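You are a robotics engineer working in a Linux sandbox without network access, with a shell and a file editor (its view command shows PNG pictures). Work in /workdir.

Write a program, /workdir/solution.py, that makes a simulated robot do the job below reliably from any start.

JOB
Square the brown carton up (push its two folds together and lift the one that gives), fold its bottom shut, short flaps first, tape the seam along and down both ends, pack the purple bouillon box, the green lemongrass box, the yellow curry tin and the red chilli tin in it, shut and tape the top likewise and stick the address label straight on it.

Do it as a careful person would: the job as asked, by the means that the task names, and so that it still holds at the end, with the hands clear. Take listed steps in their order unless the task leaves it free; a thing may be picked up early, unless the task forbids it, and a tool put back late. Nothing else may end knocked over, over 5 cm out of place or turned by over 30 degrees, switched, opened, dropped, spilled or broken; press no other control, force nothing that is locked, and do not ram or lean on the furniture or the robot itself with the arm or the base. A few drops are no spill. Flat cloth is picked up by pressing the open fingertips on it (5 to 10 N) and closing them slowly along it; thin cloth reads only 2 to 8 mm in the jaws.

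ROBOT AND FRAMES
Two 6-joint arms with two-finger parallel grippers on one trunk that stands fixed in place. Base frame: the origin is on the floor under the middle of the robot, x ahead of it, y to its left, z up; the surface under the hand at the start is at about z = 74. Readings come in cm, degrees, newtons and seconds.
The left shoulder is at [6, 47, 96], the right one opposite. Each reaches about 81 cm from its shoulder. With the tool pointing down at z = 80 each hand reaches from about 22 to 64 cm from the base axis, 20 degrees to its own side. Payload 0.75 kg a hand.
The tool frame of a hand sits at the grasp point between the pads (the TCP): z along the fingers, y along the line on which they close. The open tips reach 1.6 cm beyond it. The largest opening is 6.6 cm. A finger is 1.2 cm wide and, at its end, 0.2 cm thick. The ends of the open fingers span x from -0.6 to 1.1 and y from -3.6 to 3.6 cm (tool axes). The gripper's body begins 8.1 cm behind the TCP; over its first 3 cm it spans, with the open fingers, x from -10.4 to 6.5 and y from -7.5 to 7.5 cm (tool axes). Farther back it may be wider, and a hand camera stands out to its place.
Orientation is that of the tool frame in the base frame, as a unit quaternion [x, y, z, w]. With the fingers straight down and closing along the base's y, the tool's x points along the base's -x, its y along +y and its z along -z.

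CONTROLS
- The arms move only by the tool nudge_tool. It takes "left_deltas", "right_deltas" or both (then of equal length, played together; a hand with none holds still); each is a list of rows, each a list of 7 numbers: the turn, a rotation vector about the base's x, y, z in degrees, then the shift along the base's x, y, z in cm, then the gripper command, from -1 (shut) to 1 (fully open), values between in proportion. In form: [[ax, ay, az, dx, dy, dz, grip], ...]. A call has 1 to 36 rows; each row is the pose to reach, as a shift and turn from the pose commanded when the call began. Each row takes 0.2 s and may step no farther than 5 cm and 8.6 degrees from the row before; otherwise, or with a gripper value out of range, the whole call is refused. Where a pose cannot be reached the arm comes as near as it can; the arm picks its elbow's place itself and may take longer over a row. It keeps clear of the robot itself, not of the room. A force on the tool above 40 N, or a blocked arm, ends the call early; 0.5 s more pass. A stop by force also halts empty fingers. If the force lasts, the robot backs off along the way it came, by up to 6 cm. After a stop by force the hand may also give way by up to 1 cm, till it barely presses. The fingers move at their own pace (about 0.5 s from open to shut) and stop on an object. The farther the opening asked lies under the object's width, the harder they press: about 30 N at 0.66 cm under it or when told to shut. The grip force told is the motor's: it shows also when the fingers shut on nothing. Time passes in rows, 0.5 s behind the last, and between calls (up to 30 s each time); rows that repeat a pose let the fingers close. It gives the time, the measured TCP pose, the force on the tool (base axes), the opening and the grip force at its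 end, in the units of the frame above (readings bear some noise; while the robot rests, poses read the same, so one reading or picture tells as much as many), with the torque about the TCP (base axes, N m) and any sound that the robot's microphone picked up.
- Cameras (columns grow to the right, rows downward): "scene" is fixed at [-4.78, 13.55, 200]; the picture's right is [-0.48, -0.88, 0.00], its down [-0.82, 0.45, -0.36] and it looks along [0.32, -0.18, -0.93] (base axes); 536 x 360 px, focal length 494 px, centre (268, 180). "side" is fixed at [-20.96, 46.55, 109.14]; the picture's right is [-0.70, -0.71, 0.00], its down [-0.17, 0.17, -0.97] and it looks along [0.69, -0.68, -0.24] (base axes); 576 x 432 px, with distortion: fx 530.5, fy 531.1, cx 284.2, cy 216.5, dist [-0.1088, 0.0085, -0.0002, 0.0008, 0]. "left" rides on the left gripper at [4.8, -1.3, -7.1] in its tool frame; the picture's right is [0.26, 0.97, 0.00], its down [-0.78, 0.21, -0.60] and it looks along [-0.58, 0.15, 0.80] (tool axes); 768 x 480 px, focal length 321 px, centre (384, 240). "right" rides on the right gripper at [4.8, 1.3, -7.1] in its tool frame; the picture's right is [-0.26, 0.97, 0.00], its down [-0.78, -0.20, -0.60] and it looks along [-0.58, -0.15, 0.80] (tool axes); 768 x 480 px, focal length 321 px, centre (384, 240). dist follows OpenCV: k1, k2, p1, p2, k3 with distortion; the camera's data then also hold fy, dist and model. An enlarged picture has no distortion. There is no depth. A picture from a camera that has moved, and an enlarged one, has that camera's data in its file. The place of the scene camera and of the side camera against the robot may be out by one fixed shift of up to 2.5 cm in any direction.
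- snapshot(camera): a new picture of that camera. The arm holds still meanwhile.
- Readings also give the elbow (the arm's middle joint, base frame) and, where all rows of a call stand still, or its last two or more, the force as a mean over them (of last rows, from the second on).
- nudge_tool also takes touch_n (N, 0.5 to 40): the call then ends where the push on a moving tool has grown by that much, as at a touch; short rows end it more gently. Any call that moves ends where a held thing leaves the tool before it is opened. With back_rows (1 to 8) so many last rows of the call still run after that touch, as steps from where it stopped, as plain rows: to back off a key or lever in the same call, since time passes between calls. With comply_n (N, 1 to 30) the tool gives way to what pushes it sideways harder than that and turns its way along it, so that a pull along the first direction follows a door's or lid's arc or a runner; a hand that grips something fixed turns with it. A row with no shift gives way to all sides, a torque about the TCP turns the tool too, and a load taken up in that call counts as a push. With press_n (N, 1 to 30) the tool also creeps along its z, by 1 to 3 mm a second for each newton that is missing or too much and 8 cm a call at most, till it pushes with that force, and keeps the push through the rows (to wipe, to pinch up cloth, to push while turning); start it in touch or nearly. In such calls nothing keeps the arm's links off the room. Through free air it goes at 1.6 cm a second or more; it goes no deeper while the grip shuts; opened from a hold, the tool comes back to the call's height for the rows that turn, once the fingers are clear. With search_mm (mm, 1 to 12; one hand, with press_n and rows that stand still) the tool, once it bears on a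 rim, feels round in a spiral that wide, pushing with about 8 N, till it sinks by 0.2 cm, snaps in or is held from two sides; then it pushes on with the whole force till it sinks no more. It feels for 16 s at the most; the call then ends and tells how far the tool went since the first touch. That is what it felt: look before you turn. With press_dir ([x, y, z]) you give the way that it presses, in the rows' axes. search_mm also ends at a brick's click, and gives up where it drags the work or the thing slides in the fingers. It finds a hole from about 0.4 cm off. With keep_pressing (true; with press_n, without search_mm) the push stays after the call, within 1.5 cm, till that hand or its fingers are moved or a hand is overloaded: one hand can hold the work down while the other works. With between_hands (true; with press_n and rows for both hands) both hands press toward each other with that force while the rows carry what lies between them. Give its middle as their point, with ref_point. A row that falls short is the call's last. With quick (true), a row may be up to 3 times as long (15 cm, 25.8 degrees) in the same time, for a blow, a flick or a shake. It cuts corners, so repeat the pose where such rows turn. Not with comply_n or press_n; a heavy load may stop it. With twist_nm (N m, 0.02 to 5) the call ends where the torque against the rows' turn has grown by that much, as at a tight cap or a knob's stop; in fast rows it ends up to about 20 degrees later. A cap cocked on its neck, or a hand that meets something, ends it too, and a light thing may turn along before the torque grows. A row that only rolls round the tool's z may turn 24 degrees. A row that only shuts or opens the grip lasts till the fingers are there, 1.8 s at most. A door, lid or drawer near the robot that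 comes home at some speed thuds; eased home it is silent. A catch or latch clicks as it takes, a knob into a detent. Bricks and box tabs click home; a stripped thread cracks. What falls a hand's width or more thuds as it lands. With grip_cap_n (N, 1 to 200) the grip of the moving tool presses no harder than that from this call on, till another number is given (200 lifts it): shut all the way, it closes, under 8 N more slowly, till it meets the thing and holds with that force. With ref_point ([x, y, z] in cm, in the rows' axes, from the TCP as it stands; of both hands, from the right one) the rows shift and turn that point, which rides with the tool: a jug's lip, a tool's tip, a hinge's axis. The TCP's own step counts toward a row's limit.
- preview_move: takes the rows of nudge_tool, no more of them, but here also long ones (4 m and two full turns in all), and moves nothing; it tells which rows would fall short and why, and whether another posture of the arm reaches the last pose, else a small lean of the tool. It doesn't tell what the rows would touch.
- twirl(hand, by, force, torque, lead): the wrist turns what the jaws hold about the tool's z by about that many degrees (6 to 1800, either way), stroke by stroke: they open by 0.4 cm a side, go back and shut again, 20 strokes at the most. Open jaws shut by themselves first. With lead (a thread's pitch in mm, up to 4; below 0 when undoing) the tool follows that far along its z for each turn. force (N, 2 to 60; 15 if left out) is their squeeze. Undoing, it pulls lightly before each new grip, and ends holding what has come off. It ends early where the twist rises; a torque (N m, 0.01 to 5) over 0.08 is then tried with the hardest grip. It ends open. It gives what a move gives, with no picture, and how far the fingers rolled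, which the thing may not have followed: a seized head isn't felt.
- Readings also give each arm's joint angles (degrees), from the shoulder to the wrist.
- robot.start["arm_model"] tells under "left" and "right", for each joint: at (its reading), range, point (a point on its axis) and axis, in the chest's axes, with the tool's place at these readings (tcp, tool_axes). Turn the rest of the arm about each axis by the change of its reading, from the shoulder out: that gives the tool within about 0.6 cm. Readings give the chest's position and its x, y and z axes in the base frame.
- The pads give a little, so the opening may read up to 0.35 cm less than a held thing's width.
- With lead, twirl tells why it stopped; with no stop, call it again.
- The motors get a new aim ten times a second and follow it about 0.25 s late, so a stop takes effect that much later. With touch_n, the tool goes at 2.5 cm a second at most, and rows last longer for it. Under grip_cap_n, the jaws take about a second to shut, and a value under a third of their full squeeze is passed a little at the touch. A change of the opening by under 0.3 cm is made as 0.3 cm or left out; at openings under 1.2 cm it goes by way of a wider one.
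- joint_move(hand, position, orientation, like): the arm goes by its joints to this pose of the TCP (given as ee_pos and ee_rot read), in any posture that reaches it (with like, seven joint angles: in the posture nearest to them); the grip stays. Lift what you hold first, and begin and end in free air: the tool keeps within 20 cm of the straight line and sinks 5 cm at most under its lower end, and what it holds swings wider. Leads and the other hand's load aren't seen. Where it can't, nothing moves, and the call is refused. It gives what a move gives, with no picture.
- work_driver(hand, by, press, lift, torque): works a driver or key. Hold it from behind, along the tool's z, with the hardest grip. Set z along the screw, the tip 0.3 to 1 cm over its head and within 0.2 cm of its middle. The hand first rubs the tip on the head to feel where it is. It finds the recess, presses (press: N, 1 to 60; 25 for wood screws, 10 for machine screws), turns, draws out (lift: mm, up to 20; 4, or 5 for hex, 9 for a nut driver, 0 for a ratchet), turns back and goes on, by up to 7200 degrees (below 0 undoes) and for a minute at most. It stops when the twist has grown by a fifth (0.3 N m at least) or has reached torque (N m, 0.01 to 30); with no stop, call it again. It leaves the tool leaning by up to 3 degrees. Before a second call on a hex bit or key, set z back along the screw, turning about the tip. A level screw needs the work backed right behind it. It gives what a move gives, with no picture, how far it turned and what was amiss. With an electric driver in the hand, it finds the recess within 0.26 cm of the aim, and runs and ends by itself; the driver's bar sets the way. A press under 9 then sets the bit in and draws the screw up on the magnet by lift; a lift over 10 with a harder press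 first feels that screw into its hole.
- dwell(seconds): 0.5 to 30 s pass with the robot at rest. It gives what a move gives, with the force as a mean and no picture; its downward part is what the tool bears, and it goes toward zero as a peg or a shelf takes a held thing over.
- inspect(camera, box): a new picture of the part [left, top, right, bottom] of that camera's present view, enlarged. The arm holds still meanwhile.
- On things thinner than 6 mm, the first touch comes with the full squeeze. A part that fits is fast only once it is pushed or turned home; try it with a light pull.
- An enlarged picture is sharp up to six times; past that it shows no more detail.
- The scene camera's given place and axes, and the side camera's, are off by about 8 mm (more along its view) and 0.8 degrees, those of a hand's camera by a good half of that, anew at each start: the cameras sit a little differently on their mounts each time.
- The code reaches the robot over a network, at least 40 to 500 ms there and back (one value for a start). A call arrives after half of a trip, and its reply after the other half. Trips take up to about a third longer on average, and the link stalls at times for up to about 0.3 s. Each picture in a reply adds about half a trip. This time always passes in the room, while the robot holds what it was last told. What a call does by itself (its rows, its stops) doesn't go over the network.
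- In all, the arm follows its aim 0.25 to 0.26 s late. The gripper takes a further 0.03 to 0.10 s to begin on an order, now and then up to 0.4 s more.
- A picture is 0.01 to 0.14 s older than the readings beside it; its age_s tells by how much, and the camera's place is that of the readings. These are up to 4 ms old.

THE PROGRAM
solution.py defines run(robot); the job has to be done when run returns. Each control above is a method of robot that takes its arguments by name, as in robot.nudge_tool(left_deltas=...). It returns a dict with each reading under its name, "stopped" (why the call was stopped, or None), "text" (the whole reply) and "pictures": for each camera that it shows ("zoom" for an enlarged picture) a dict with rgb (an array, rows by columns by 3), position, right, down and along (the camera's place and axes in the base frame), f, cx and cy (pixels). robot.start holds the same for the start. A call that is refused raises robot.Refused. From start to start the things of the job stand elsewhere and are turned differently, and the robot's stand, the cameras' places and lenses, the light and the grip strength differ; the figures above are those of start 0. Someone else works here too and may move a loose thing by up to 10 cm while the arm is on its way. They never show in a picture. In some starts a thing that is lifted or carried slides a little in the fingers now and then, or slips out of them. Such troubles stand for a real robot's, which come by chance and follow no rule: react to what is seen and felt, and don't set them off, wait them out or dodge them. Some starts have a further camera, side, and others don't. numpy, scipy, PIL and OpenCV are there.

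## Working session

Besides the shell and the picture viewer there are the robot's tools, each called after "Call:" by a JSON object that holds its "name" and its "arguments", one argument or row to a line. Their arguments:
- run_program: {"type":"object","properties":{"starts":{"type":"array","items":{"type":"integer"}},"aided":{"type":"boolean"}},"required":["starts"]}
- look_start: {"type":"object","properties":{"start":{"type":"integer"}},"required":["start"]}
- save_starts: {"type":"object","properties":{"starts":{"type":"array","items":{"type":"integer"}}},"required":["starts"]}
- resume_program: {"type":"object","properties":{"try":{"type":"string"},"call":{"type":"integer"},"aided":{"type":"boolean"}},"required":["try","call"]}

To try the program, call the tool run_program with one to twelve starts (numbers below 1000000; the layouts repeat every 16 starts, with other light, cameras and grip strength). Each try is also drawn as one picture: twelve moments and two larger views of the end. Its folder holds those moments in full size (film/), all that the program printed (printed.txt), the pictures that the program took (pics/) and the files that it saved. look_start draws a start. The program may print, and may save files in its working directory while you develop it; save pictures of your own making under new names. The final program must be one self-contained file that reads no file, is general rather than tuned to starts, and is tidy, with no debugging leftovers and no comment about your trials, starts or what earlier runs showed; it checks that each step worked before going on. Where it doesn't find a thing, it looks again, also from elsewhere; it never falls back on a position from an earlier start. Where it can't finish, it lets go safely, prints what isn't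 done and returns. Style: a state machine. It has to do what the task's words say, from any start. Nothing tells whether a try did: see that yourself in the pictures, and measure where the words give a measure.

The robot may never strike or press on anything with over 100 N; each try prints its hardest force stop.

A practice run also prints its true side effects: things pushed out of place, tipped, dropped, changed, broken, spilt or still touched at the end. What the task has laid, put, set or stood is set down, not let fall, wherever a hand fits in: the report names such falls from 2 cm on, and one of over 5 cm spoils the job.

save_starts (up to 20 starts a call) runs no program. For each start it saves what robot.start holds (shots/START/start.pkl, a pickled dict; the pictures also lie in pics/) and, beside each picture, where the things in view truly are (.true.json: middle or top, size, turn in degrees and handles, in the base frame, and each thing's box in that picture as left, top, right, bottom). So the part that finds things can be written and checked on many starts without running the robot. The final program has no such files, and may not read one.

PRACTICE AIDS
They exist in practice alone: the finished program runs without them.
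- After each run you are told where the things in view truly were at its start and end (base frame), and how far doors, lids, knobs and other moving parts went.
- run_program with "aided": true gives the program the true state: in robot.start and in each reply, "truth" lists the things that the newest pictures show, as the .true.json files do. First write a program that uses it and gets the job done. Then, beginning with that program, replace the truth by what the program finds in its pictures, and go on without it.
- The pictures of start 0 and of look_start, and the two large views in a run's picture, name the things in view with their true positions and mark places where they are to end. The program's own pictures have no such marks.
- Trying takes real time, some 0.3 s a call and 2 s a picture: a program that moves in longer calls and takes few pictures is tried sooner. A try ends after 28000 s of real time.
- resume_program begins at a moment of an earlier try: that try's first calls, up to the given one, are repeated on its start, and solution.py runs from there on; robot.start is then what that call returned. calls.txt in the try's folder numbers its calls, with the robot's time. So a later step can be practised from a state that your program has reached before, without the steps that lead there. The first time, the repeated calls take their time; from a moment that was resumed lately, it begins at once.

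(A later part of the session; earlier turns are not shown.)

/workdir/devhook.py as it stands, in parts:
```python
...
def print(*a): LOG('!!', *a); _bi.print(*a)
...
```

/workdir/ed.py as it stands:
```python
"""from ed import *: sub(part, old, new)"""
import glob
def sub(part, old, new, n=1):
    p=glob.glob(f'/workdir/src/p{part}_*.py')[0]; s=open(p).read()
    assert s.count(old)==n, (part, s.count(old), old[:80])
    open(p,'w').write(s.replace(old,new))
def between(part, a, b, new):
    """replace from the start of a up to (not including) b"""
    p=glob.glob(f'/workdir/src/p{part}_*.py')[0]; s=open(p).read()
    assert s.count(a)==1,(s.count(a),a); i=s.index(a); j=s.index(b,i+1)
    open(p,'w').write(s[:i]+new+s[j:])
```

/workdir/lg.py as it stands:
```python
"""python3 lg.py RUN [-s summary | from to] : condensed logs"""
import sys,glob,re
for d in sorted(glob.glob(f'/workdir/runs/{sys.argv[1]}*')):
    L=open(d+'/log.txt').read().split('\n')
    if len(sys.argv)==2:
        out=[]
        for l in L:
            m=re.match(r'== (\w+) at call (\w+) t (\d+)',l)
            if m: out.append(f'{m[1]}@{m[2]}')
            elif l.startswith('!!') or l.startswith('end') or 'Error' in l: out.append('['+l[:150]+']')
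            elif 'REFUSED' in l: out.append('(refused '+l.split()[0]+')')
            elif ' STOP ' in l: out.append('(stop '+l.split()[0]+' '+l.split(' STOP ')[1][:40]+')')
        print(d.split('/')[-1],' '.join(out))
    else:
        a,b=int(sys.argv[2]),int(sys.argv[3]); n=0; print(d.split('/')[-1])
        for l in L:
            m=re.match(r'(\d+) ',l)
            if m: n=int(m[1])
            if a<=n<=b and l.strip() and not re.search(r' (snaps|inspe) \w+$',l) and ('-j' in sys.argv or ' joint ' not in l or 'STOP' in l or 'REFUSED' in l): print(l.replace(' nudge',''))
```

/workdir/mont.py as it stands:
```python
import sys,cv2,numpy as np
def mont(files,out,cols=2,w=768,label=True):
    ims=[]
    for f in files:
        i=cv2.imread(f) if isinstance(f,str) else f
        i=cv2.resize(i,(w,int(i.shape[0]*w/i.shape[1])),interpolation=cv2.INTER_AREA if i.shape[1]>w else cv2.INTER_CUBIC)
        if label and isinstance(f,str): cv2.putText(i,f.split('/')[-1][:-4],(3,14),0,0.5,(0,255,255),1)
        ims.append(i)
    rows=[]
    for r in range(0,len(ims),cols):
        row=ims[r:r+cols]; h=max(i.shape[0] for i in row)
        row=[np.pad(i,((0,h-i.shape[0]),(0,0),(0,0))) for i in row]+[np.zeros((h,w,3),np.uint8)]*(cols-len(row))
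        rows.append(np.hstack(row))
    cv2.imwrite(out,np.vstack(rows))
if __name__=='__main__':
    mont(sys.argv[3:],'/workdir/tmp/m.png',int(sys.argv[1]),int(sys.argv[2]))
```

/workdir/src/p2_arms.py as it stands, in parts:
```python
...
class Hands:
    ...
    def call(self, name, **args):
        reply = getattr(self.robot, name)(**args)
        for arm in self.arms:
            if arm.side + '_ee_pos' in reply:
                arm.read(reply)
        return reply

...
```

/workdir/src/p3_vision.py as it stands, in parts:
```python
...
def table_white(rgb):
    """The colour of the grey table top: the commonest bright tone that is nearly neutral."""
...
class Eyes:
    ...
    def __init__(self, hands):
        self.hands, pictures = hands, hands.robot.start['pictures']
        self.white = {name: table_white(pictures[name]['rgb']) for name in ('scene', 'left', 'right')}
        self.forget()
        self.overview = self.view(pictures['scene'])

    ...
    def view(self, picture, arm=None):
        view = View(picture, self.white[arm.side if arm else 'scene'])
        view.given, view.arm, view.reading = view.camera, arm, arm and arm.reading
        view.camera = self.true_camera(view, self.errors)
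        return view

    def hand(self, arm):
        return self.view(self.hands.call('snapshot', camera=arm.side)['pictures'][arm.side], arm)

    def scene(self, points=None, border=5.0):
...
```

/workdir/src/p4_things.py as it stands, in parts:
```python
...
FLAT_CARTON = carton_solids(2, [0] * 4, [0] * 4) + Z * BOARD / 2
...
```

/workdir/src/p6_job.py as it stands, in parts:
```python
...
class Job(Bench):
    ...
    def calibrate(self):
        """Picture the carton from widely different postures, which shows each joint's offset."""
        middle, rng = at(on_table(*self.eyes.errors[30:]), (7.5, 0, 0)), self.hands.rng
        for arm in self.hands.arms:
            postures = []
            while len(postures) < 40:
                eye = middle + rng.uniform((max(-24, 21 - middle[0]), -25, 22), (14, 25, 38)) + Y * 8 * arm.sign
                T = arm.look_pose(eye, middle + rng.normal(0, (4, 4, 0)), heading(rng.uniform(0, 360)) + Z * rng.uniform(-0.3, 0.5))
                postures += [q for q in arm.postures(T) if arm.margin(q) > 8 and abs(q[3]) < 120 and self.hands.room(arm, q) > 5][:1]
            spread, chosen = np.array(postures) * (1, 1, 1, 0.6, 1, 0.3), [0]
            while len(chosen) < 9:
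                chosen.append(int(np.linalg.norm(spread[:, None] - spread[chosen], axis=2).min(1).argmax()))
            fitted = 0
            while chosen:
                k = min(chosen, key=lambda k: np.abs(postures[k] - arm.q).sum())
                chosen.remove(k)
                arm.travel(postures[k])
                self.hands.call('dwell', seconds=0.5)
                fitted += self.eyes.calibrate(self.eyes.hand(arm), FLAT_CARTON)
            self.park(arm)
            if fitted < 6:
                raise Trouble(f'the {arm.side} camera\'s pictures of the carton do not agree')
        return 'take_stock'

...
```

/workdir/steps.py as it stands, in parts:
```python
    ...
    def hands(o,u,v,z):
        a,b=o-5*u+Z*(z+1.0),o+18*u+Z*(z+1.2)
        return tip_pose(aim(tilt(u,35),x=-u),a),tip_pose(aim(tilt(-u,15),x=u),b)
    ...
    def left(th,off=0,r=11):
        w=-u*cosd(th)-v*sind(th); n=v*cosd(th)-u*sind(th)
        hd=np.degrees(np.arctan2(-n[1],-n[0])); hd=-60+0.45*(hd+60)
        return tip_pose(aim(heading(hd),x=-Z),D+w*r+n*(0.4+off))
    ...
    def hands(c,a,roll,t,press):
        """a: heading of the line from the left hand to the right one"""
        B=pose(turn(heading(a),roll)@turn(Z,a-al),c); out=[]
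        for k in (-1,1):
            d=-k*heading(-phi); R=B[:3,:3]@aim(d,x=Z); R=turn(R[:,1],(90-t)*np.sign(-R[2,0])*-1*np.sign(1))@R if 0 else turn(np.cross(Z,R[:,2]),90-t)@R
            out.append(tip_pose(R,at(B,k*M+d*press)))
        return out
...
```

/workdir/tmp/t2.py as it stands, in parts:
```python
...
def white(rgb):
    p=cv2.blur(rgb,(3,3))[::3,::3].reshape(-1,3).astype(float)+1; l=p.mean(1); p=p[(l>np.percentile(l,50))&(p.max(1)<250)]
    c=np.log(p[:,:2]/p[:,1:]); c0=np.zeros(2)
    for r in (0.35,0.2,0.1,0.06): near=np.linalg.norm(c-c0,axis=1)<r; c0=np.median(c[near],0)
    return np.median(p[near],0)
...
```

```bash
cd /workdir && cat devhook.py | head -150; cat tl.sh; ls runs/100_start45 | head -40; head -60 runs/100_start45/log.txt | cut -c1-200
```

```text
# ---- development hook (not part of the final program)
import sys as _sys, os as _os, pickle as _pk, glob as _glob, re as _re, traceback as _tb, time as _time, builtins as _bi
np.set_printoptions(precision=1, suppress=True, linewidth=220)
_log = open('log.txt', 'w', buffering=1)
def LOG(*a): _bi.print(*a, file=_log)
def print(*a): LOG('!!', *a); _bi.print(*a)
def _where():
    f, out = _sys._getframe(1), []
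    while f:
        s = f.f_locals.get('self')
        if isinstance(s, Bench) and f.f_code.co_name not in ('run', 'g', '<lambda>', '<listcomp>', '<dictcomp>', '<genexpr>'): out.append(f'{f.f_code.co_name}:{f.f_lineno}')
        f = f.f_back
    return '<'.join(out[:1] + out[1:][-1:])
def _drawn(view, solids, colour):
    im = np.ascontiguousarray(view.rgb[..., ::-1]); S = view.local(np.array(solids))
    for uv, W in view.outlines(S).values(): cv2.polylines(im, [np.round(np.clip(uv, -1e5, 1e5) * 8).astype(np.int32)], True, (255, 200, 0), 1, cv2.LINE_AA, 3)
    r = view.rim(S)
    if r:
        st = np.maximum(r[4], .9); f, g, h = find_edges(view.tint(colour), view.hidden(colour), r[2], r[3] * st[:, None], 5); hit = g & (np.abs(f * st / r[4]) < 3)
        for p, a, b in zip(r[2], hit, h):
            if a or not b: cv2.circle(im, tuple(np.round(p).astype(int).tolist()), 2, (0, 255, 0) if a else (0, 0, 255), -1)
    return im
class _Tap:
    def __init__(s, robot): s.robot, s.start, s.Refused, s.n, s.job, s.truth, s.move, s.t, s.fits = robot, robot.start, robot.Refused, 0, None, {}, None, 0, 0
    def __getattr__(s, name):
        def call(**k):
            s.n += 1
            try: r = getattr(s.robot, name)(**k)
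            except s.Refused as e: LOG(s.n, _where(), name, 'REFUSED', str(e)[:200]); s.n -= DEV.get('refused', 0); raise
            s.t = r.get('time_s', s.t)
            if 'right_moment' in r: s.last = r
            if 'truth' in r: s.truth = {t['name']: t for t in r['truth']}
            line = f"{s.n} {s.t:.0f}s {_where()} {name[:5]}"
            if name in ('nudge_tool', 'joint_move', 'dwell'):
                s.move = s.n, r['time_s'], r['right_ee_pos']
                for a in s.job.hands.arms:
                    if a.side + '_deltas' in k or k.get('hand') == a.side:
                        a.read(r)
                        line += f" {a.side[0].upper()}{len(k.get(a.side + '_deltas', []))} tip{a.tip} " + (f"lag{a.lag} a{gap(a.goal, a.pose)[1]:.0f} F{a.force.round()} w{a.width:.2f}" + (f" M{(s.job.box.pose[:3, :3].T @ a.moment).round()}" if ('tape' in _where() or 'exper' in _where()) and a.side == 'right' else '') if name != 'joint_move' else f'q{a.q.round()}')
                text = r['text']; extra = _re.findall(r'(?:heard|sound)[^\n]*', text) + [l for l in text.split('\n') if 'short' in l]
                line += ''.join(' | ' + x[:200] for x in extra) + (f" STOP {r['stopped']}" if r['stopped'] else '')
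            else: line += ' ' + k.get('camera', '')
            LOG(_re.sub(r'\[ +', '[', _re.sub(r' +', ' ', line)).replace('. ', ' ').replace('.]', ']'))
            if name == 'nudge_tool' and _where().split('<')[-1].split(':')[0] in DEV.get('probe', ()):
                cv2.imwrite(f'f{s.n:03d}_probe.jpg', s.inspect(camera='scene', box=[160, 70, 428, 250])['pictures']['zoom']['rgb'][..., ::-1]); LOG('      ' + _true_box() + ''.join(f" gun{at(inv(s.job.box.pose @ pose(p=Z * s.job.box.top)), v['centre'])}" for n, v in s.truth.items() if n == 'red tape gun' and 'tape' in _where()))
            return r
        return call
def _true_box():
    t = _tap.truth
    if 'brown carton' not in t: return ''
    c = t['brown carton']; out = f"truth front{V(*c['centre'])} yaw {c['yaw']} tilt {c['tilt']}"
    if 'brown carton back wall' in t: out += f" mid{(V(*c['centre']) + t['brown carton back wall']['centre']) / 2}"
    return out + ' ' + ' '.join(n.split()[2][0] + f"{v['now']:.0f}" for n, v in sorted(t.items()) if n.startswith('brown carton ') and 'now' in v and ('top' if _tap.job.box and _tap.job.box.upright else 'bottom') in n) + ''.join(f" sq{v['now']:.0f}" for n, v in t.items() if n == 'brown carton left wall')
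_fit = Fit.__init__
def _fit2(self, views, colour, model, *a, **k):
    _fit(self, views, colour, model, *a, **k); _tap.fits += 1; tag = f'{_tap.n:03d}_{_tap.fits:03d}'
    line = f'    fit {tag} {colour} share {self.share:.2f} n {self.count}'
    if len(self.x) < 20:
        line += f' x{self.x} sd {np.sqrt(np.trace(self.cov[:2, :2])):.2f}'
        T = _tap.truth
        if colour == 'tape': S = model(self.x); line += f' roll {S[0].mean(0)} roller {S[1].mean(0)}'
        if colour == 'card': line += '\n      ' + _true_box()
        for n, v in T.items():
            if colour != 'card' and (n.startswith(colour) and 'gun' not in n or colour in ('red', 'tape') and n == 'red tape gun' or colour == 'paper' and 'label' in n) and 'centre' in v: line += f" | {n.split()[-1]} {v['centre']} {v.get('yaw')} t{v.get('tilt')}"
    LOG(_re.sub(r'\[ +', '[', _re.sub(r'(?<=\S) +', ' ', line)))
    if len(self.x) < 20 or self.share < 0.8:
        for i, v in enumerate(views): cv2.imwrite(f'f{tag}_{i}.jpg', _drawn(v, model(self.x), colour), [cv2.IMWRITE_JPEG_QUALITY, 80])
Fit.__init__ = _fit2
_bfit = Box.fit
def _bfit2(self, views, *a, **k):
    before = self.state.copy(); r = _bfit(self, views, *a, **k)
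    if _tap.truth:
        _pk.dump(dict(where=_where(), before=before, state=self.state, upright=self.upright, ok=r, truth=_tap.truth, q=[a.q for a in _tap.job.hands.arms], w=[a.width for a in _tap.job.hands.arms],
                  views=[dict(png=cv2.imencode('.png', v.rgb)[1], f=v.f, centre=v.centre, camera=v.camera, name=v.arm.side if v.arm else 'scene', white=_tap.job.eyes.white[v.arm.side if v.arm else 'scene']) for v in views]), open(f'box_{_tap.n:03d}.pkl', 'wb'))
    return r
Box.fit = _bfit2
_cov = coverage
def coverage(view, points, aside):
    r = _cov(view, points, aside); im = np.ascontiguousarray(view.rgb[..., ::-1]); LOG('    coverage', r)
    for p in view.pixel(points): cv2.circle(im, tuple(np.round(np.clip(p, -1e4, 1e4)).astype(int).tolist()), 1, (255, 0, 0), -1)
    cv2.imwrite(f'f{_tap.n:03d}_cov.jpg', im); return r
class _P(_pk.Pickler):
    def persistent_id(s, o): return 'robot' if o is _tap else o.__name__ if isinstance(o, type) and globals().get(o.__name__) is o else None
class _U(_pk.Unpickler):
    def persistent_load(s, p): return _tap if p == 'robot' else globals()[p]
class _Stop(Exception): pass
def _state(name, f):
    def g(self):
        LOG(f'== {name} at call {_tap.move and _tap.move[0]} t {_tap.t:.0f} cpu {_time.process_time():.0f}')
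        if _tap.move:
            with open(f'job_{_tap.move[1]:.1f}_{name}.pkl', 'wb') as h:
                _pk.dump((_tap.move, name), h); o = self.eyes.overview; keep = dict(o.__dict__)
                for k in ('rgb', 'light', 'hue', 'chroma', 'dark'): o.__dict__.pop(k, None)
                _P(h).dump(self); o.__dict__.update(keep)
        if name == DEV.get('stop') or (name, self.done) == DEV.get('stop'): raise _Stop
        try: return f(self)
        except Trouble:
            LOG('   ', ' '.join(f'{x.name}:{x.lineno}' for x in _tb.extract_tb(_sys.exc_info()[2])[1:])); self.troubled = getattr(self, 'troubled', 0) + 1
            for cam in ('scene', 'left', 'right') if DEV.get('shots', 1) else ():
                cv2.imwrite(f'f{_tap.n + 1:03d}_trouble_{cam}.jpg', (self.eyes.scene(grid((25, 60), (-35, 5), (80, 80))) if cam == 'scene' else self.eyes.hand(getattr(self, cam))).rgb[..., ::-1])
            LOG('      ' + _true_box())
            if self.troubled > DEV.get('troubles', 99): LOG('!!', name, _sys.exc_info()[1]); _bi.print(name, _sys.exc_info()[1]); raise _Stop
            raise
    return g
for _n in DEV_STATES: setattr(Job, _n, _state(_n, getattr(Job, _n)))
def run(robot):
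    global _tap
    _tap = _Tap(robot); t = robot.start['time_s']; state = 'survey'
    if t > 0:
        hits = []
        for p in sorted(_glob.glob(f'/workdir/runs/{DEV["src"]}*/job_*.pkl'), key=lambda p: -_os.path.getmtime(p)):
            move, name = _pk.load(open(p, 'rb'))
            if move[0] == DEV['call'] and DEV.get('state', name) == name: hits.append(p)
        h = open(hits[-1], 'rb'); _tap.move, state = _pk.load(h); job = _U(h).load(); _tap.n = _tap.move[0]; job.troubled = 0; LOG('resumed', hits[-1], np.subtract(_tap.move[2], robot.start['right_ee_pos']))
        for a in job.hands.arms: a.read(robot.start)
        state = DEV.get('then', state); exec(DEV.get('fix', ''), globals(), dict(job=job))
    else: job = Job(_tap)
    _tap.job = job
    try: job.run(state)
    except _Stop: LOG('stopped')
    except Exception: LOG(_tb.format_exc()); _bi.print(_tb.format_exc()[-400:])
    LOG(f'end t {_tap.t:.0f} cpu {_time.process_time():.0f}')
#!/bin/bash
# compact log of a run with probes
python3 lg.py $1 ${2:-0} ${3:-9999} | sed 's/truth front.*mid/mid/; s/roll:[0-9]*<//; s/] [a-z0-9 ]* gun\[/] gun[/' | awk '/^      mid/{printf " %s", $0; next}{printf "\n%s", $0}' | tr -s ' ' | cut -c1-${4:-215}; echo
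calls.txt
f008_002_0.jpg
f011_003_0.jpg
f014_004_0.jpg
f017_005_0.jpg
f020_006_0.jpg
f023_007_0.jpg
f026_008_0.jpg
f029_009_0.jpg
f032_010_0.jpg
f035_trouble_scene.jpg
f036_trouble_left.jpg
f037_trouble_right.jpg
f045_012_0.jpg
f048_013_0.jpg
f051_014_0.jpg
f054_015_0.jpg
f057_016_0.jpg
f060_017_0.jpg
f063_018_0.jpg
f066_019_0.jpg
f069_020_0.jpg
f073_trouble_scene.jpg
f074_trouble_left.jpg
f075_trouble_right.jpg
f083_022_0.jpg
f086_023_0.jpg
f089_024_0.jpg
f092_025_0.jpg
f095_026_0.jpg
f098_027_0.jpg
f101_028_0.jpg
f104_029_0.jpg
f107_030_0.jpg
f110_trouble_scene.jpg
f111_trouble_left.jpg
f112_trouble_right.jpg
f120_032_0.jpg
f123_033_0.jpg
f126_034_0.jpg
== survey at call None t 0 cpu 1
1 2s park:1014<survey:1261 joint L0 tip[32.9 69.4 104.8] q[-40 -24 120 -0 51 -0]
2 4s park:1014<survey:1261 joint R0 tip[33 -69.5 104.8] q[-40 -24 120 0 50 0]
3 4s views:1027<survey:1262 snaps scene
4 4s survey:1266 inspe scene
    fit 004_001 card share 1.00 n 387
== calibrate at call 2 t 4 cpu 1
5 8s calibrate:1286 joint L0 tip[39.7 15 109.2] q[24 -2 102 59 59 24]
6 10s calibrate:1286 joint L0 tip[31 -5 97.2] q[51 21 99 84 39 13]
7 11s calibrate:1287 dwell
8 11s calibrate:1288 snaps left
    fit 008_002 card share 0.09 n 30
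9 14s calibrate:1286 joint L0 tip[40.9 -5.5 96.4] q[37 52 54 79 78 27]
10 15s calibrate:1287 dwell
11 15s calibrate:1288 snaps left
    fit 011_003 card share 0.11 n 34
12 20s calibrate:1286 joint L0 tip[51.7 -8.1 90.3] q[44 54 43 31 45 -163]
13 21s calibrate:1287 dwell
14 21s calibrate:1288 snaps left
    fit 014_004 card share 0.01 n 4
15 24s calibrate:1286 joint L0 tip[38.9 -6.9 96.3] q[56 27 101 -21 -25 -148]
16 26s calibrate:1287 dwell
17 26s calibrate:1288 snaps left
    fit 017_005 card share 0.01 n 3
18 29s calibrate:1286 joint L0 tip[40.1 -4.2 92.7] q[62 26 92 -56 18 -63]
19 30s calibrate:1287 dwell
20 30s calibrate:1288 snaps left
    fit 020_006 card share 0.12 n 40
21 33s calibrate:1286 joint L0 tip[27.6 -16.8 98 ] q[87 55 40 -68 70 -80]
22 34s calibrate:1287 dwell
23 34s calibrate:1288 snaps left
    fit 023_007 card share 0.07 n 24
24 39s calibrate:1286 joint L0 tip[26.6 -17.6 99.9] q[72 34 64 -1 32 130]
25 40s calibrate:1287 dwell
26 40s calibrate:1288 snaps left
    fit 026_008 card share 0.07 n 26
27 44s calibrate:1286 joint L0 tip[29.1 -5.9 99.2] q[78 19 111 52 -41 151]
28 45s calibrate:1287 dwell
29 45s calibrate:1288 snaps left
    fit 029_009 card share 0.12 n 31
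30 49s calibrate:1286 joint L0 tip[27.2 -4.2 93.6] q[57 20 116 -52 -36 152]
31 50s calibrate:1287 dwell
32 50s calibrate:1288 snaps left
    fit 032_010 card share 0.09 n 24
33 54s park:1014<calibrate:1289 joint L0 tip[46.5 59.9 110.8] q[-13 -23 124 -29 17 36]
34 56s park:1014<calibrate:1289 joint L0 tip[32.7 69.4 104.2] q[-40 -24 121 -0 50 0]
    calibrate:1291
35 56s inspe scene
36 56s snaps left
37 56s snaps right
      truth front[ 42.7 -23.6  74.2] yaw -82.0 tilt 0 
!! calibrate: the left camera's pictures of the carton do not agree
38 59s clear:1244<let_go:1252 nudge R2 tip[32.7 -69.4 104.8] lag[0 -0 0] a0 F[2 -1 3] w6.60
39 60s clear:1244<let_go:1252 nudge L2 tip[32.7 69.5 104.4] lag[0 -0 -0] a0 F[2 3 2] w6.60
== survey at call 39 t 60 cpu 4
40 60s views:1027<survey:1262 snaps scene
41 60s survey:1266 inspe scene
    fit 041_011 card share 1.00 n 402
== calibrate at call 39 t 60 cpu 4
42 63s calibrate:1286 joint L0 tip[53.6 40.5 112.8] q[-9 2 86 44 67 6]
```

```bash
cd /workdir && python3 mont.py 3 520 runs/100_start45/f008_002_0.jpg runs/100_start45/f011_003_0.jpg runs/100_start45/f017_005_0.jpg runs/100_start45/f020_006_0.jpg runs/100_start45/f036_trouble_left.jpg runs/100_start45/f035_trouble_scene.jpg; ls runs/100_start45/pics | head
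```

```text
000_left.json
000_left.png
000_right.json
000_right.png
000_scene.json
000_scene.png
000_side.json
000_side.png
003_scene.json
003_scene.png
```

View /workdir/tmp/m.png

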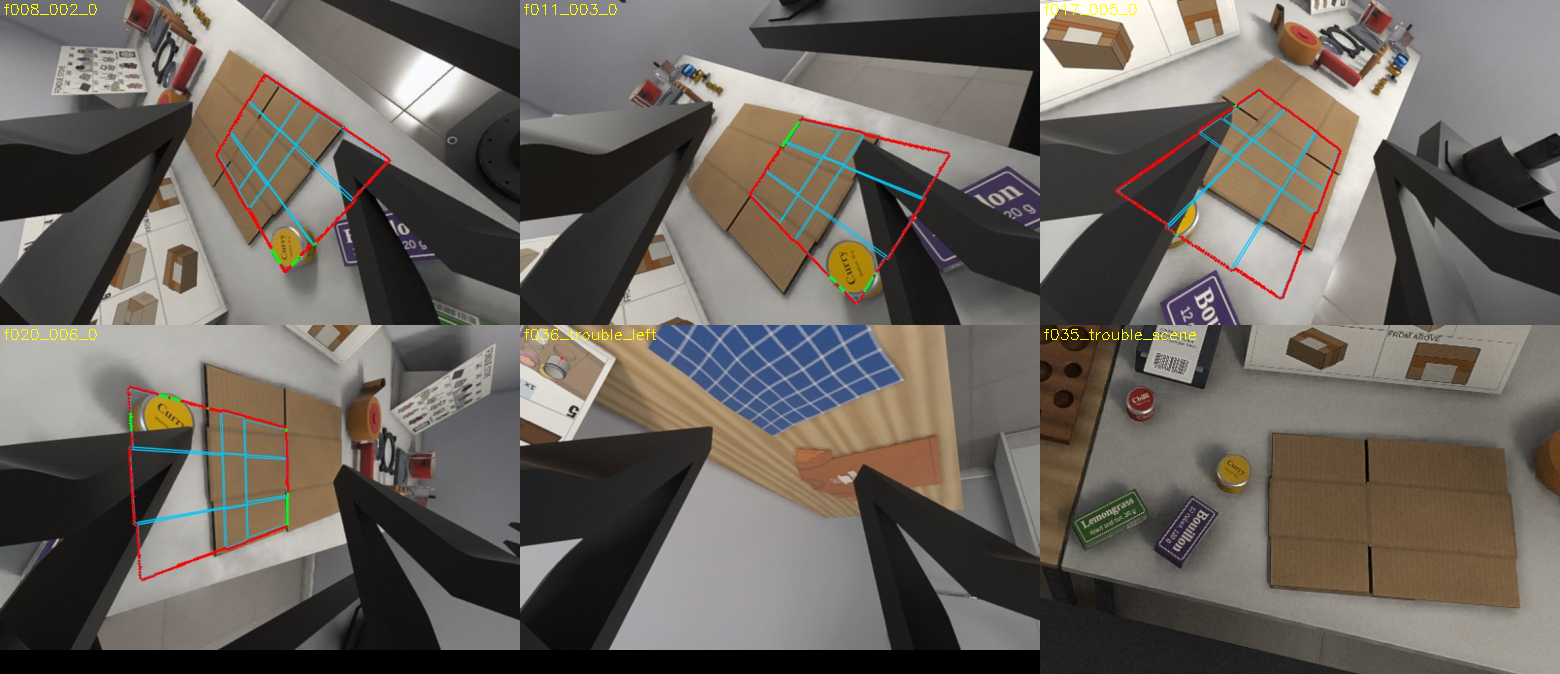

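```bash
cd /workdir && python3 - <<'EOF'
from lib import *
import glob
for s in (45,41,42,44):
    for n in ('left','right','scene'):
        im=cv2.imread(f'runs/100_start{s}/pics/000_{n}.png')[...,::-1]
        w=table_white(im); print(s,n,w, np.log(w[:2]/w[1:]).round(2))
for f in sorted(glob.glob('runs/100_start45/pics/0[0-3]*left.png')):
    im=cv2.imread(f)[...,::-1]; w=table_white(im); print(f,w)
EOF
python3 mont.py 3 500 runs/100_start45/pics/000_left.png runs/100_start45/pics/000_right.png runs/100_start45/pics/000_scene.png
```

```text
45 left [153. 129.  97.] [0.17 0.29]
45 right [156. 152. 143.] [0.03 0.06]
45 scene [153. 149. 144.] [0.03 0.03]
41 left [162. 161. 155.] [0.01 0.04]
41 right [164. 154. 140.] [0.06 0.1 ]
41 scene [163. 157. 142.] [0.04 0.1 ]
42 left [190. 182. 171.] [0.04 0.06]
42 right [178. 171. 160.] [0.04 0.07]
42 scene [207. 209. 205.] [-0.01  0.02]
44 left [157. 148. 135.] [0.06 0.09]
44 right [165. 158. 147.] [0.04 0.07]
44 scene [157. 152. 146.] [0.03 0.04]
runs/100_start45/pics/000_left.png [153. 129.  97.]
runs/100_start45/pics/009_left.png [160. 158. 154.]
runs/100_start45/pics/013_left.png [141. 139. 138.]
runs/100_start45/pics/017_left.png [176. 174. 170.]
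runs/100_start45/pics/020_left.png [178. 175. 169.]
runs/100_start45/pics/024_left.png [166. 164. 159.]
runs/100_start45/pics/028_left.png [173. 170. 166.]
runs/100_start45/pics/032_left.png [169. 167. 162.]
runs/100_start45/pics/035_left.png [167. 165. 160.]
runs/100_start45/pics/039_left.png [167. 165. 161.]
```

View /workdir/tmp/m.png

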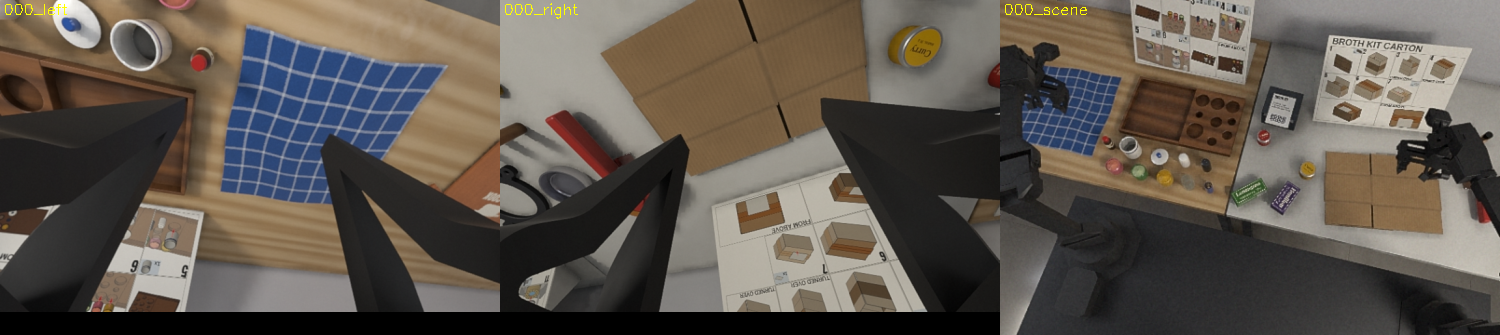

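```bash
cd /workdir && python3 - <<'EOF'
from ed import *
sub(3,"""        self.white = {name: table_white(pictures[name]['rgb']) for name in ('scene', 'left', 'right')}
""","""        self.white = {name: table_white(pictures[name]['rgb']) for name in ('scene', 'left', 'right')}
        self.tones = {'left': [], 'right': []}
""")
sub(3,"""    def hand(self, arm):
        return self.view(self.hands.call('snapshot', camera=arm.side)['pictures'][arm.side], arm)
""","""    def hand(self, arm, balance=False):
        \"\"\"A hand camera's picture. balance: it shows much of the table, and serves to learn the table's colour.\"\"\"
        picture = self.hands.call('snapshot', camera=arm.side)['pictures'][arm.side]
        if balance:
            self.tones[arm.side].append(table_white(picture['rgb']))
            self.white[arm.side] = np.median(self.tones[arm.side], 0)
        return self.view(picture, arm)
""")
sub(6,"self.eyes.calibrate(self.eyes.hand(arm), FLAT_CARTON)","self.eyes.calibrate(self.eyes.hand(arm, balance=True), FLAT_CARTON)")
EOF
grep -n '^!!\|^==\|STOP' runs/100_start44/log.txt | cut -c1-150 | tail -32
```

```text
138:== make_room at call 99 t 114 cpu 8
169:== make_room at call 122 t 142 cpu 12
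198:== make_room at call 138 t 156 cpu 13
211:== stand_up at call 138 t 156 cpu 13
243:== square at call 173 t 206 cpu 14
265:== short_flaps at call 191 t 251 cpu 14
314:== long_flaps at call 224 t 306 cpu 20
341:== fetch_gun at call 245 t 334 cpu 21
353:== hang_gun at call 256 t 354 cpu 21
373:== tape at call 269 t 367 cpu 22
399:== return_gun at call 292 t 417 cpu 23
411:== check_tape at call 300 t 446 cpu 23
428:== turn_over at call 313 t 459 cpu 24
447:== open_top at call 327 t 485 cpu 24
496:== pack at call 362 t 533 cpu 26
540:== pack at call 395 t 574 cpu 32
570:== pack at call 419 t 603 cpu 36
615:== pack at call 453 t 644 cpu 38
644:== pack at call 477 t 670 cpu 40
692:== pack at call 515 t 719 cpu 45
714:!! pack: a finger has landed on the red chilli tin
719:== pack at call 535 t 740 cpu 47
742:!! pack: a finger has landed on the red chilli tin
747:== pack at call 555 t 758 cpu 49
769:!! pack: a finger has landed on the red chilli tin
774:== pack at call 574 t 776 cpu 51
795:!! pack: a finger has landed on the red chilli tin
800:== pack at call 592 t 792 cpu 52
823:!! pack: a finger has landed on the red chilli tin
828:== pack at call 612 t 812 cpu 55
850:!! pack: a finger has landed on the red chilli tin
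858:!! Not done: pack the goods, fold its top, tape its top, stick the label on.
```

```bash
cd /workdir && sed -n '644,716p' runs/100_start44/log.txt | cut -c1-190
```

```text
== pack at call 477 t 670 cpu 40
478 670s see_box:1064<pack:1859 inspe scene
    fit 478_105 card share 0.97 n 245 x[40.3 -13.9 -46.5 92.6 -23.9 1.2 -24.6 0.4 90. 90. 90. 90. ] sd 0.06
      truth front[45.4 -8.1 79.2] yaw -46.0 tilt 90 
479 670s find_inside:1901<pack:1860 inspe scene
480 670s views:1027<pack:1862 snaps scene
481 670s confirm:1041<pack:1862 inspe scene
    fit 481_106 yellow share 0.83 n 48 x[36.2 5.8 -0. ] sd 0.07 | tin [35.7, 6.1, 75.9] -108.0 t0
482 670s confirm:1041<pack:1862 inspe scene
    fit 482_107 red share 0.85 n 51 x[42.4 12.3 0. ] sd 0.07 | tin [41.8, 12.6, 75.8] 168.0 t0
483 672s take:1132<pack:1868 nudge R1 tip[32.7 -69.6 105 ] lag[0.2 -0.1 -0.1] a0 F[-0 -1 -3] w6.55
484 679s take:1133<pack:1868 joint R0 tip[39.4 -13 100.5] q[56 28 62 -24 97 53]
485 680s take:1133<pack:1868 joint R0 tip[49.8 2.1 104.8] q[54 29 64 -28 40 62]
486 682s take:1133<pack:1868 joint R0 tip[47.2 -2 101.1] q[59 27 73 -45 51 56]
487 683s take:1133<pack:1868 joint R0 tip[27.2 3.8 91.2] q[79 34 70 -32 69 17]
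488 684s take:1133<pack:1868 joint R0 tip[17.6 6.7 93.5] q[89 33 68 -31 72 61]
489 685s take:1133<pack:1868 joint R0 tip[36.4 4.9 80.5] q[69 54 55 -31 65 81]
490 686s take:1134<pack:1868 nudge R2 tip[36.2 5.9 79.6] lag[0 -0.1 0.2] a0 F[2 5 0] w6.55
491 686s sight:1057<pack:1868 snaps right
    fit 491_108 yellow share 0.87 n 45 x[36.3 5.9 -0. ] sd 0.08 | tin [35.7, 6.1, 75.9] -108.0 t0
492 688s take:1137<pack:1868 nudge R2 tip[36.2 5.9 79.4] lag[0.1 -0 -0.1] a0 F[-4 -12 1] w6.55
493 688s take:1138<pack:1868 nudge R2 tip[36.2 6 79.4] lag[0.2 -0.1 -0.1] a0 F[-2 -8 3] w6.55
494 689s take:1138<pack:1868 nudge R2 tip[36.4 5.8 79.1] lag[0.1 0 0.1] a0 F[1 3 1] w6.55
495 691s take:1139<pack:1868 nudge R4 tip[36.3 5.6 76.6] lag[0.1 0.2 0.2] a1 F[-2 -7 4] w6.55
496 692s take:1142<pack:1868 nudge R3 tip[36.5 5.9 75.3] lag[0 -0 -0.1] a0 F[-4 -10 3] w6.55
497 694s take:1143<pack:1868 nudge R4 tip[36.6 6.1 75.3] lag[-0.1 -0.2 -0.2] a0 F[2 4 3] w5.10
498 695s take:1150<pack:1868 nudge R4 tip[36.6 6.1 81.3] lag[-0.1 -0.2 -0.2] a0 F[-0 2 -6] w5.10
499 697s pack:1877 joint R0 tip[34.1 11.1 91 ] q[73 43 59 -37 54 41]
500 698s pack:1877 joint R0 tip[34.1 5.7 95.7] q[61 33 61 3 63 15]
501 700s pack:1877 joint R0 tip[51.6 -12.4 101.6] q[45 29 58 -23 74 9]
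502 701s pack:1877 joint R0 tip[44.9 -9 104.1] q[44 19 69 1 67 -42]
503 703s pack:1877 joint R0 tip[50 -13.5 100.9] q[32 23 69 15 66 -104]
504 704s pack:1877 joint R0 tip[56.4 -22.8 106.3] q[21 14 76 15 54 -96]
505 705s pack:1877 joint R0 tip[40.2 -14.3 94 ] q[31 28 75 29 86 -107]
506 705s see_box:1064<pack:1879 inspe scene
507 705s see_box:1064<pack:1879 snaps right
    fit 507_109 card share 0.77 n 242 x[40.5 -13.8 -46.4 92.4 -25.6 1.2 -22.6 -0.8 90. 90. 90. 90. ] sd 0.07
      truth front[45.4 -8.1 79.2] yaw -46.0 tilt 90 mid[40.1 -13.6 79.2] b-24 f-26 l0 r0 sq87
508 707s pack:1881 nudge R2 tip[40.4 -14.1 94.5] lag[0.1 0.2 0.3] a1 F[-6 -3 -2] w5.10
509 708s pack:1882 nudge R2 tip[40.9 -13.8 95.3] lag[-0.2 0.1 -0.2] a1 F[-8 -5 -2] w5.10
510 709s pack:1884 nudge R6 tip[40.6 -14 87.2] lag[-0.3 0.2 -0.2] a0 F[1 -1 2] w5.10
511 712s pack:1885 nudge R9 tip[42.7 -11.9 79.8] lag[-0.2 0.1 -0.6] a1 F[-2 -2 4] w5.10
512 714s release:1159<pack:1888 nudge R2 tip[42.6 -11.9 79.8] lag[-0.2 0.1 -0.6] a1 F[-2 -1 -1] w6.18
513 716s pack:1889 nudge R10 tip[40.4 -13.8 95.3] lag[-0 -0 -0.7] a1 F[2 1 -4] w6.18
514 717s peek:1022<pack:1890 joint R0 tip[40 -13.8 96.2] q[34 21 79 23 78 -128]
515 719s peek:1022<pack:1890 joint R0 tip[42.9 -14.2 96.3] q[55 21 83 -33 72 -113]
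516 719s peek:1023<pack:1890 snaps right
    fit 516_110 yellow share 0.98 n 65 x[43. -11.7 -0. ] sd 0.05 | tin [42.4, -11.6, 79.8] 25.0 t0
== pack at call 515 t 719 cpu 45
517 722s park:1014<pack:1858 joint R0 tip[32.8 -69.8 104.8] q[-41 -24 120 1 50 -1]
518 722s see_box:1064<pack:1859 inspe scene
    fit 518_111 card share 0.97 n 255 x[40.9 -13.4 -46.2 92.6 -23.6 1.2 -26.9 -0.8 90. 90. 90. 90. ] sd 0.06
      truth front[45.9 -7.5 79.2] yaw -46.0 tilt 90 
519 722s find_inside:1901<pack:1860 inspe scene
520 722s views:1027<pack:1862 snaps scene
521 722s confirm:1041<pack:1862 inspe scene
    fit 521_112 red share 0.88 n 52 x[42.4 12.3 0. ] sd 0.07 | tin [41.8, 12.6, 75.8] 168.0 t0
522 724s take:1132<pack:1865 nudge L1 tip[33.5 69.7 105.1] lag[0.3 0.1 0 ] a0 F[-1 0 -1] w6.23
523 727s take:1133<pack:1865 joint L0 tip[44.1 45.1 127.4] q[-0 -27 92 7 53 -35]
524 729s take:1133<pack:1865 joint L0 tip[42.1 12.6 80.5] q[37 41 75 16 68 -109]
525 730s take:1134<pack:1865 nudge L2 tip[42.6 12.3 79.7] lag[-0.2 -0 -0.1] a0 F[-1 1 2] w6.23
526 730s sight:1057<pack:1865 snaps left
    fit 526_113 red share 0.67 n 36 x[42.7 12.5 0. ] sd 0.08 | tin [41.8, 12.6, 75.8] 168.0 t0
527 731s take:1137<pack:1865 nudge L2 tip[42.8 12.5 79.1] lag[-0.1 0 -0 ] a0 F[0 -1 2] w6.23
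528 733s take:1139<pack:1865 nudge L4 tip[42.8 12.4 77.9] lag[-0.1 0.1 -1.2] a1 F[-11 10 21] w6.00
    pack:1865 bring_in_reach:1191 move_good:1173 take:1141
529 733s inspe scene
530 733s snaps left
531 733s snaps right
      truth front[45.9 -7.5 79.2] yaw -46.0 tilt 90 f-27 l0 sq87
!! pack: a finger has landed on the red chilli tin
532 734s clear:1244<let_go:1252 nudge R2 tip[32.6 -69.7 105.2] lag[0.1 -0.1 -0.4] a1 F[3 -2 -1] w6.58
533 735s clear:1244<let_go:1252 nudge L2 tip[42.6 12.5 77.9] lag[0.2 -0.1 0 ] a1 F[-6 6 13] w6.41
```

```bash
cd /workdir && ls runs/100_start44/f52* runs/100_start44/f53*; python3 mont.py 2 768 runs/100_start44/f526_113_0.jpg runs/100_start44/f530_trouble_left.jpg runs/100_start44/f491_108_0.jpg runs/100_start44/f529_trouble_scene.jpg; grep -n "take:11\|fit.*red" runs/100_start44/log.txt | tail -42 | cut -c1-150
```

```text
runs/100_start44/f521_112_0.jpg
runs/100_start44/f526_113_0.jpg
runs/100_start44/f529_trouble_scene.jpg
runs/100_start44/f530_trouble_left.jpg
runs/100_start44/f531_trouble_right.jpg
runs/100_start44/f536_114_0.jpg
runs/100_start44/f539_115_0.jpg
736:548 751s take:1139<pack:1865 nudge L4 tip[42.3 11.9 77.4] lag[0.2 0.5 -0.7] a1 F[-7 5 12] w6.21
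737:    pack:1865 bring_in_reach:1191 move_good:1173 take:1141
754:    fit 559_118 red share 0.90 n 53 x[42.4 12.3 -0. ] sd 0.07 | tin [41.8, 12.6, 75.8] 168.0 t0
755:560 760s take:1132<pack:1865 nudge L1 tip[33.5 69.7 105.1] lag[0.2 0 0 ] a0 F[1 2 -3] w6.29
756:561 762s take:1133<pack:1865 joint L0 tip[45.7 35.9 118.5] q[2 -16 94 30 62 -65]
757:562 764s take:1133<pack:1865 joint L0 tip[42 12.5 80.5] q[38 41 75 16 68 -109]
758:563 765s take:1134<pack:1865 nudge L2 tip[42.4 12.3 79.7] lag[-0 -0 -0.1] a0 F[-3 3 2] w6.29
760:    fit 564_119 red share 0.72 n 38 x[42.7 12.5 -0. ] sd 0.08 | tin [41.8, 12.6, 75.8] 168.0 t0
761:565 766s take:1137<pack:1865 nudge L2 tip[42.8 12.5 79.2] lag[-0.1 0 -0.1] a0 F[-3 2 1] w6.29
762:566 767s take:1138<pack:1865 nudge L2 tip[42.8 12.5 79.1] lag[-0.1 0 -0.1] a0 F[1 -1 1] w6.29
763:567 769s take:1139<pack:1865 nudge L4 tip[42.6 12.4 77.6] lag[0 0.1 -1 ] a1 F[-11 10 19] w6.09
764:    pack:1865 bring_in_reach:1191 move_good:1173 take:1141
781:    fit 578_121 red share 0.88 n 53 x[42.4 12.3 0. ] sd 0.07 | tin [41.8, 12.6, 75.8] 168.0 t0
782:579 778s take:1132<pack:1865 nudge L1 tip[33.6 69.6 105.1] lag[0.1 0.1 -0 ] a0 F[1 0 -2] w6.29
783:580 780s take:1133<pack:1865 joint L0 tip[49.2 17.4 116 ] q[24 6 75 29 61 -85]
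784:581 782s take:1133<pack:1865 joint L0 tip[42.4 12.3 80.8] q[37 41 75 16 68 -109]
785:582 783s take:1134<pack:1865 nudge L2 tip[42.5 12.3 79.6] lag[-0.1 -0 -0 ] a0 F[1 -1 4] w6.29
787:    fit 583_122 red share 0.64 n 34 x[42.7 12.5 -0. ] sd 0.08 | tin [41.8, 12.6, 75.8] 168.0 t0
788:584 784s take:1137<pack:1865 nudge L2 tip[42.6 12.5 79.1] lag[0 -0 0] a0 F[-1 0 2] w6.29
789:585 785s take:1139<pack:1865 nudge L4 tip[42.7 12.3 77.8] lag[-0 0.2 -1.1] a1 F[-13 11 20] w6.09
790:    pack:1865 bring_in_reach:1191 move_good:1173 take:1141
807:    fit 596_124 red share 0.88 n 52 x[42.4 12.3 -0. ] sd 0.07 | tin [41.8, 12.6, 75.8] 168.0 t0
808:597 794s take:1132<pack:1865 nudge L1 tip[33.6 69.7 105 ] lag[0 0 0] a0 F[4 3 2] w6.29
809:598 798s take:1133<pack:1865 joint L0 tip[47.9 48.1 123.7] q[-10 -10 74 18 76 -67]
810:599 800s take:1133<pack:1865 joint L0 tip[42.1 12.3 80.7] q[38 41 75 16 69 -109]
811:600 800s take:1134<pack:1865 nudge L2 tip[42.4 12.3 79.4] lag[0 -0.1 0.2] a0 F[1 0 2] w6.29
813:    fit 601_125 red share 0.71 n 37 x[42.7 12.5 -0. ] sd 0.08 | tin [41.8, 12.6, 75.8] 168.0 t0
814:602 802s take:1137<pack:1865 nudge L2 tip[42.8 12.6 79.1] lag[-0.1 -0.1 0 ] a0 F[2 -1 0] w6.29
815:603 803s take:1138<pack:1865 nudge L2 tip[42.7 12.6 79 ] lag[-0.1 -0.2 0.1] a0 F[6 -4 -1] w6.29
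816:604 804s take:1138<pack:1865 nudge L2 tip[42.6 12.4 79.2] lag[-0.1 -0.1 0.1] a0 F[-4 3 -1] w6.29
817:605 805s take:1139<pack:1865 nudge L4 tip[42.5 11.9 77.6] lag[0.1 0.4 -0.8] a1 F[-7 4 11] w6.18
818:    pack:1865 bring_in_reach:1191 move_good:1173 take:1141
835:    fit 616_127 red share 0.88 n 52 x[42.4 12.3 -0. ] sd 0.07 | tin [41.8, 12.6, 75.8] 168.0 t0
836:617 814s take:1132<pack:1865 nudge L1 tip[33.5 69.6 105.3] lag[0.2 0.1 -0.1] a0 F[2 3 -1] w6.29
837:618 817s take:1133<pack:1865 joint L0 tip[49.4 22 102 ] q[21 15 79 24 70 -131]
838:619 818s take:1133<pack:1865 joint L0 tip[41.9 12.5 80.5] q[38 41 75 16 69 -109]
839:620 819s take:1134<pack:1865 nudge L2 tip[42.4 12.3 79.7] lag[0 -0 -0.1] a0 F[-2 2 2] w6.29
841:    fit 621_128 red share 0.69 n 37 x[42.7 12.4 0. ] sd 0.08 | tin [41.8, 12.6, 75.8] 168.0 t0
842:622 820s take:1137<pack:1865 nudge L2 tip[42.8 12.4 79.2] lag[-0.1 0 -0.1] a1 F[-0 -0 3] w6.29
843:623 821s take:1138<pack:1865 nudge L2 tip[42.8 12.5 79.1] lag[-0.2 -0 -0.1] a1 F[3 -2 0] w6.29
844:624 822s take:1139<pack:1865 nudge L4 tip[42.5 12.2 77.5] lag[0.1 0.2 -0.9] a1 F[-9 6 15] w6.12
845:    pack:1865 bring_in_reach:1191 move_good:1173 take:1141
```

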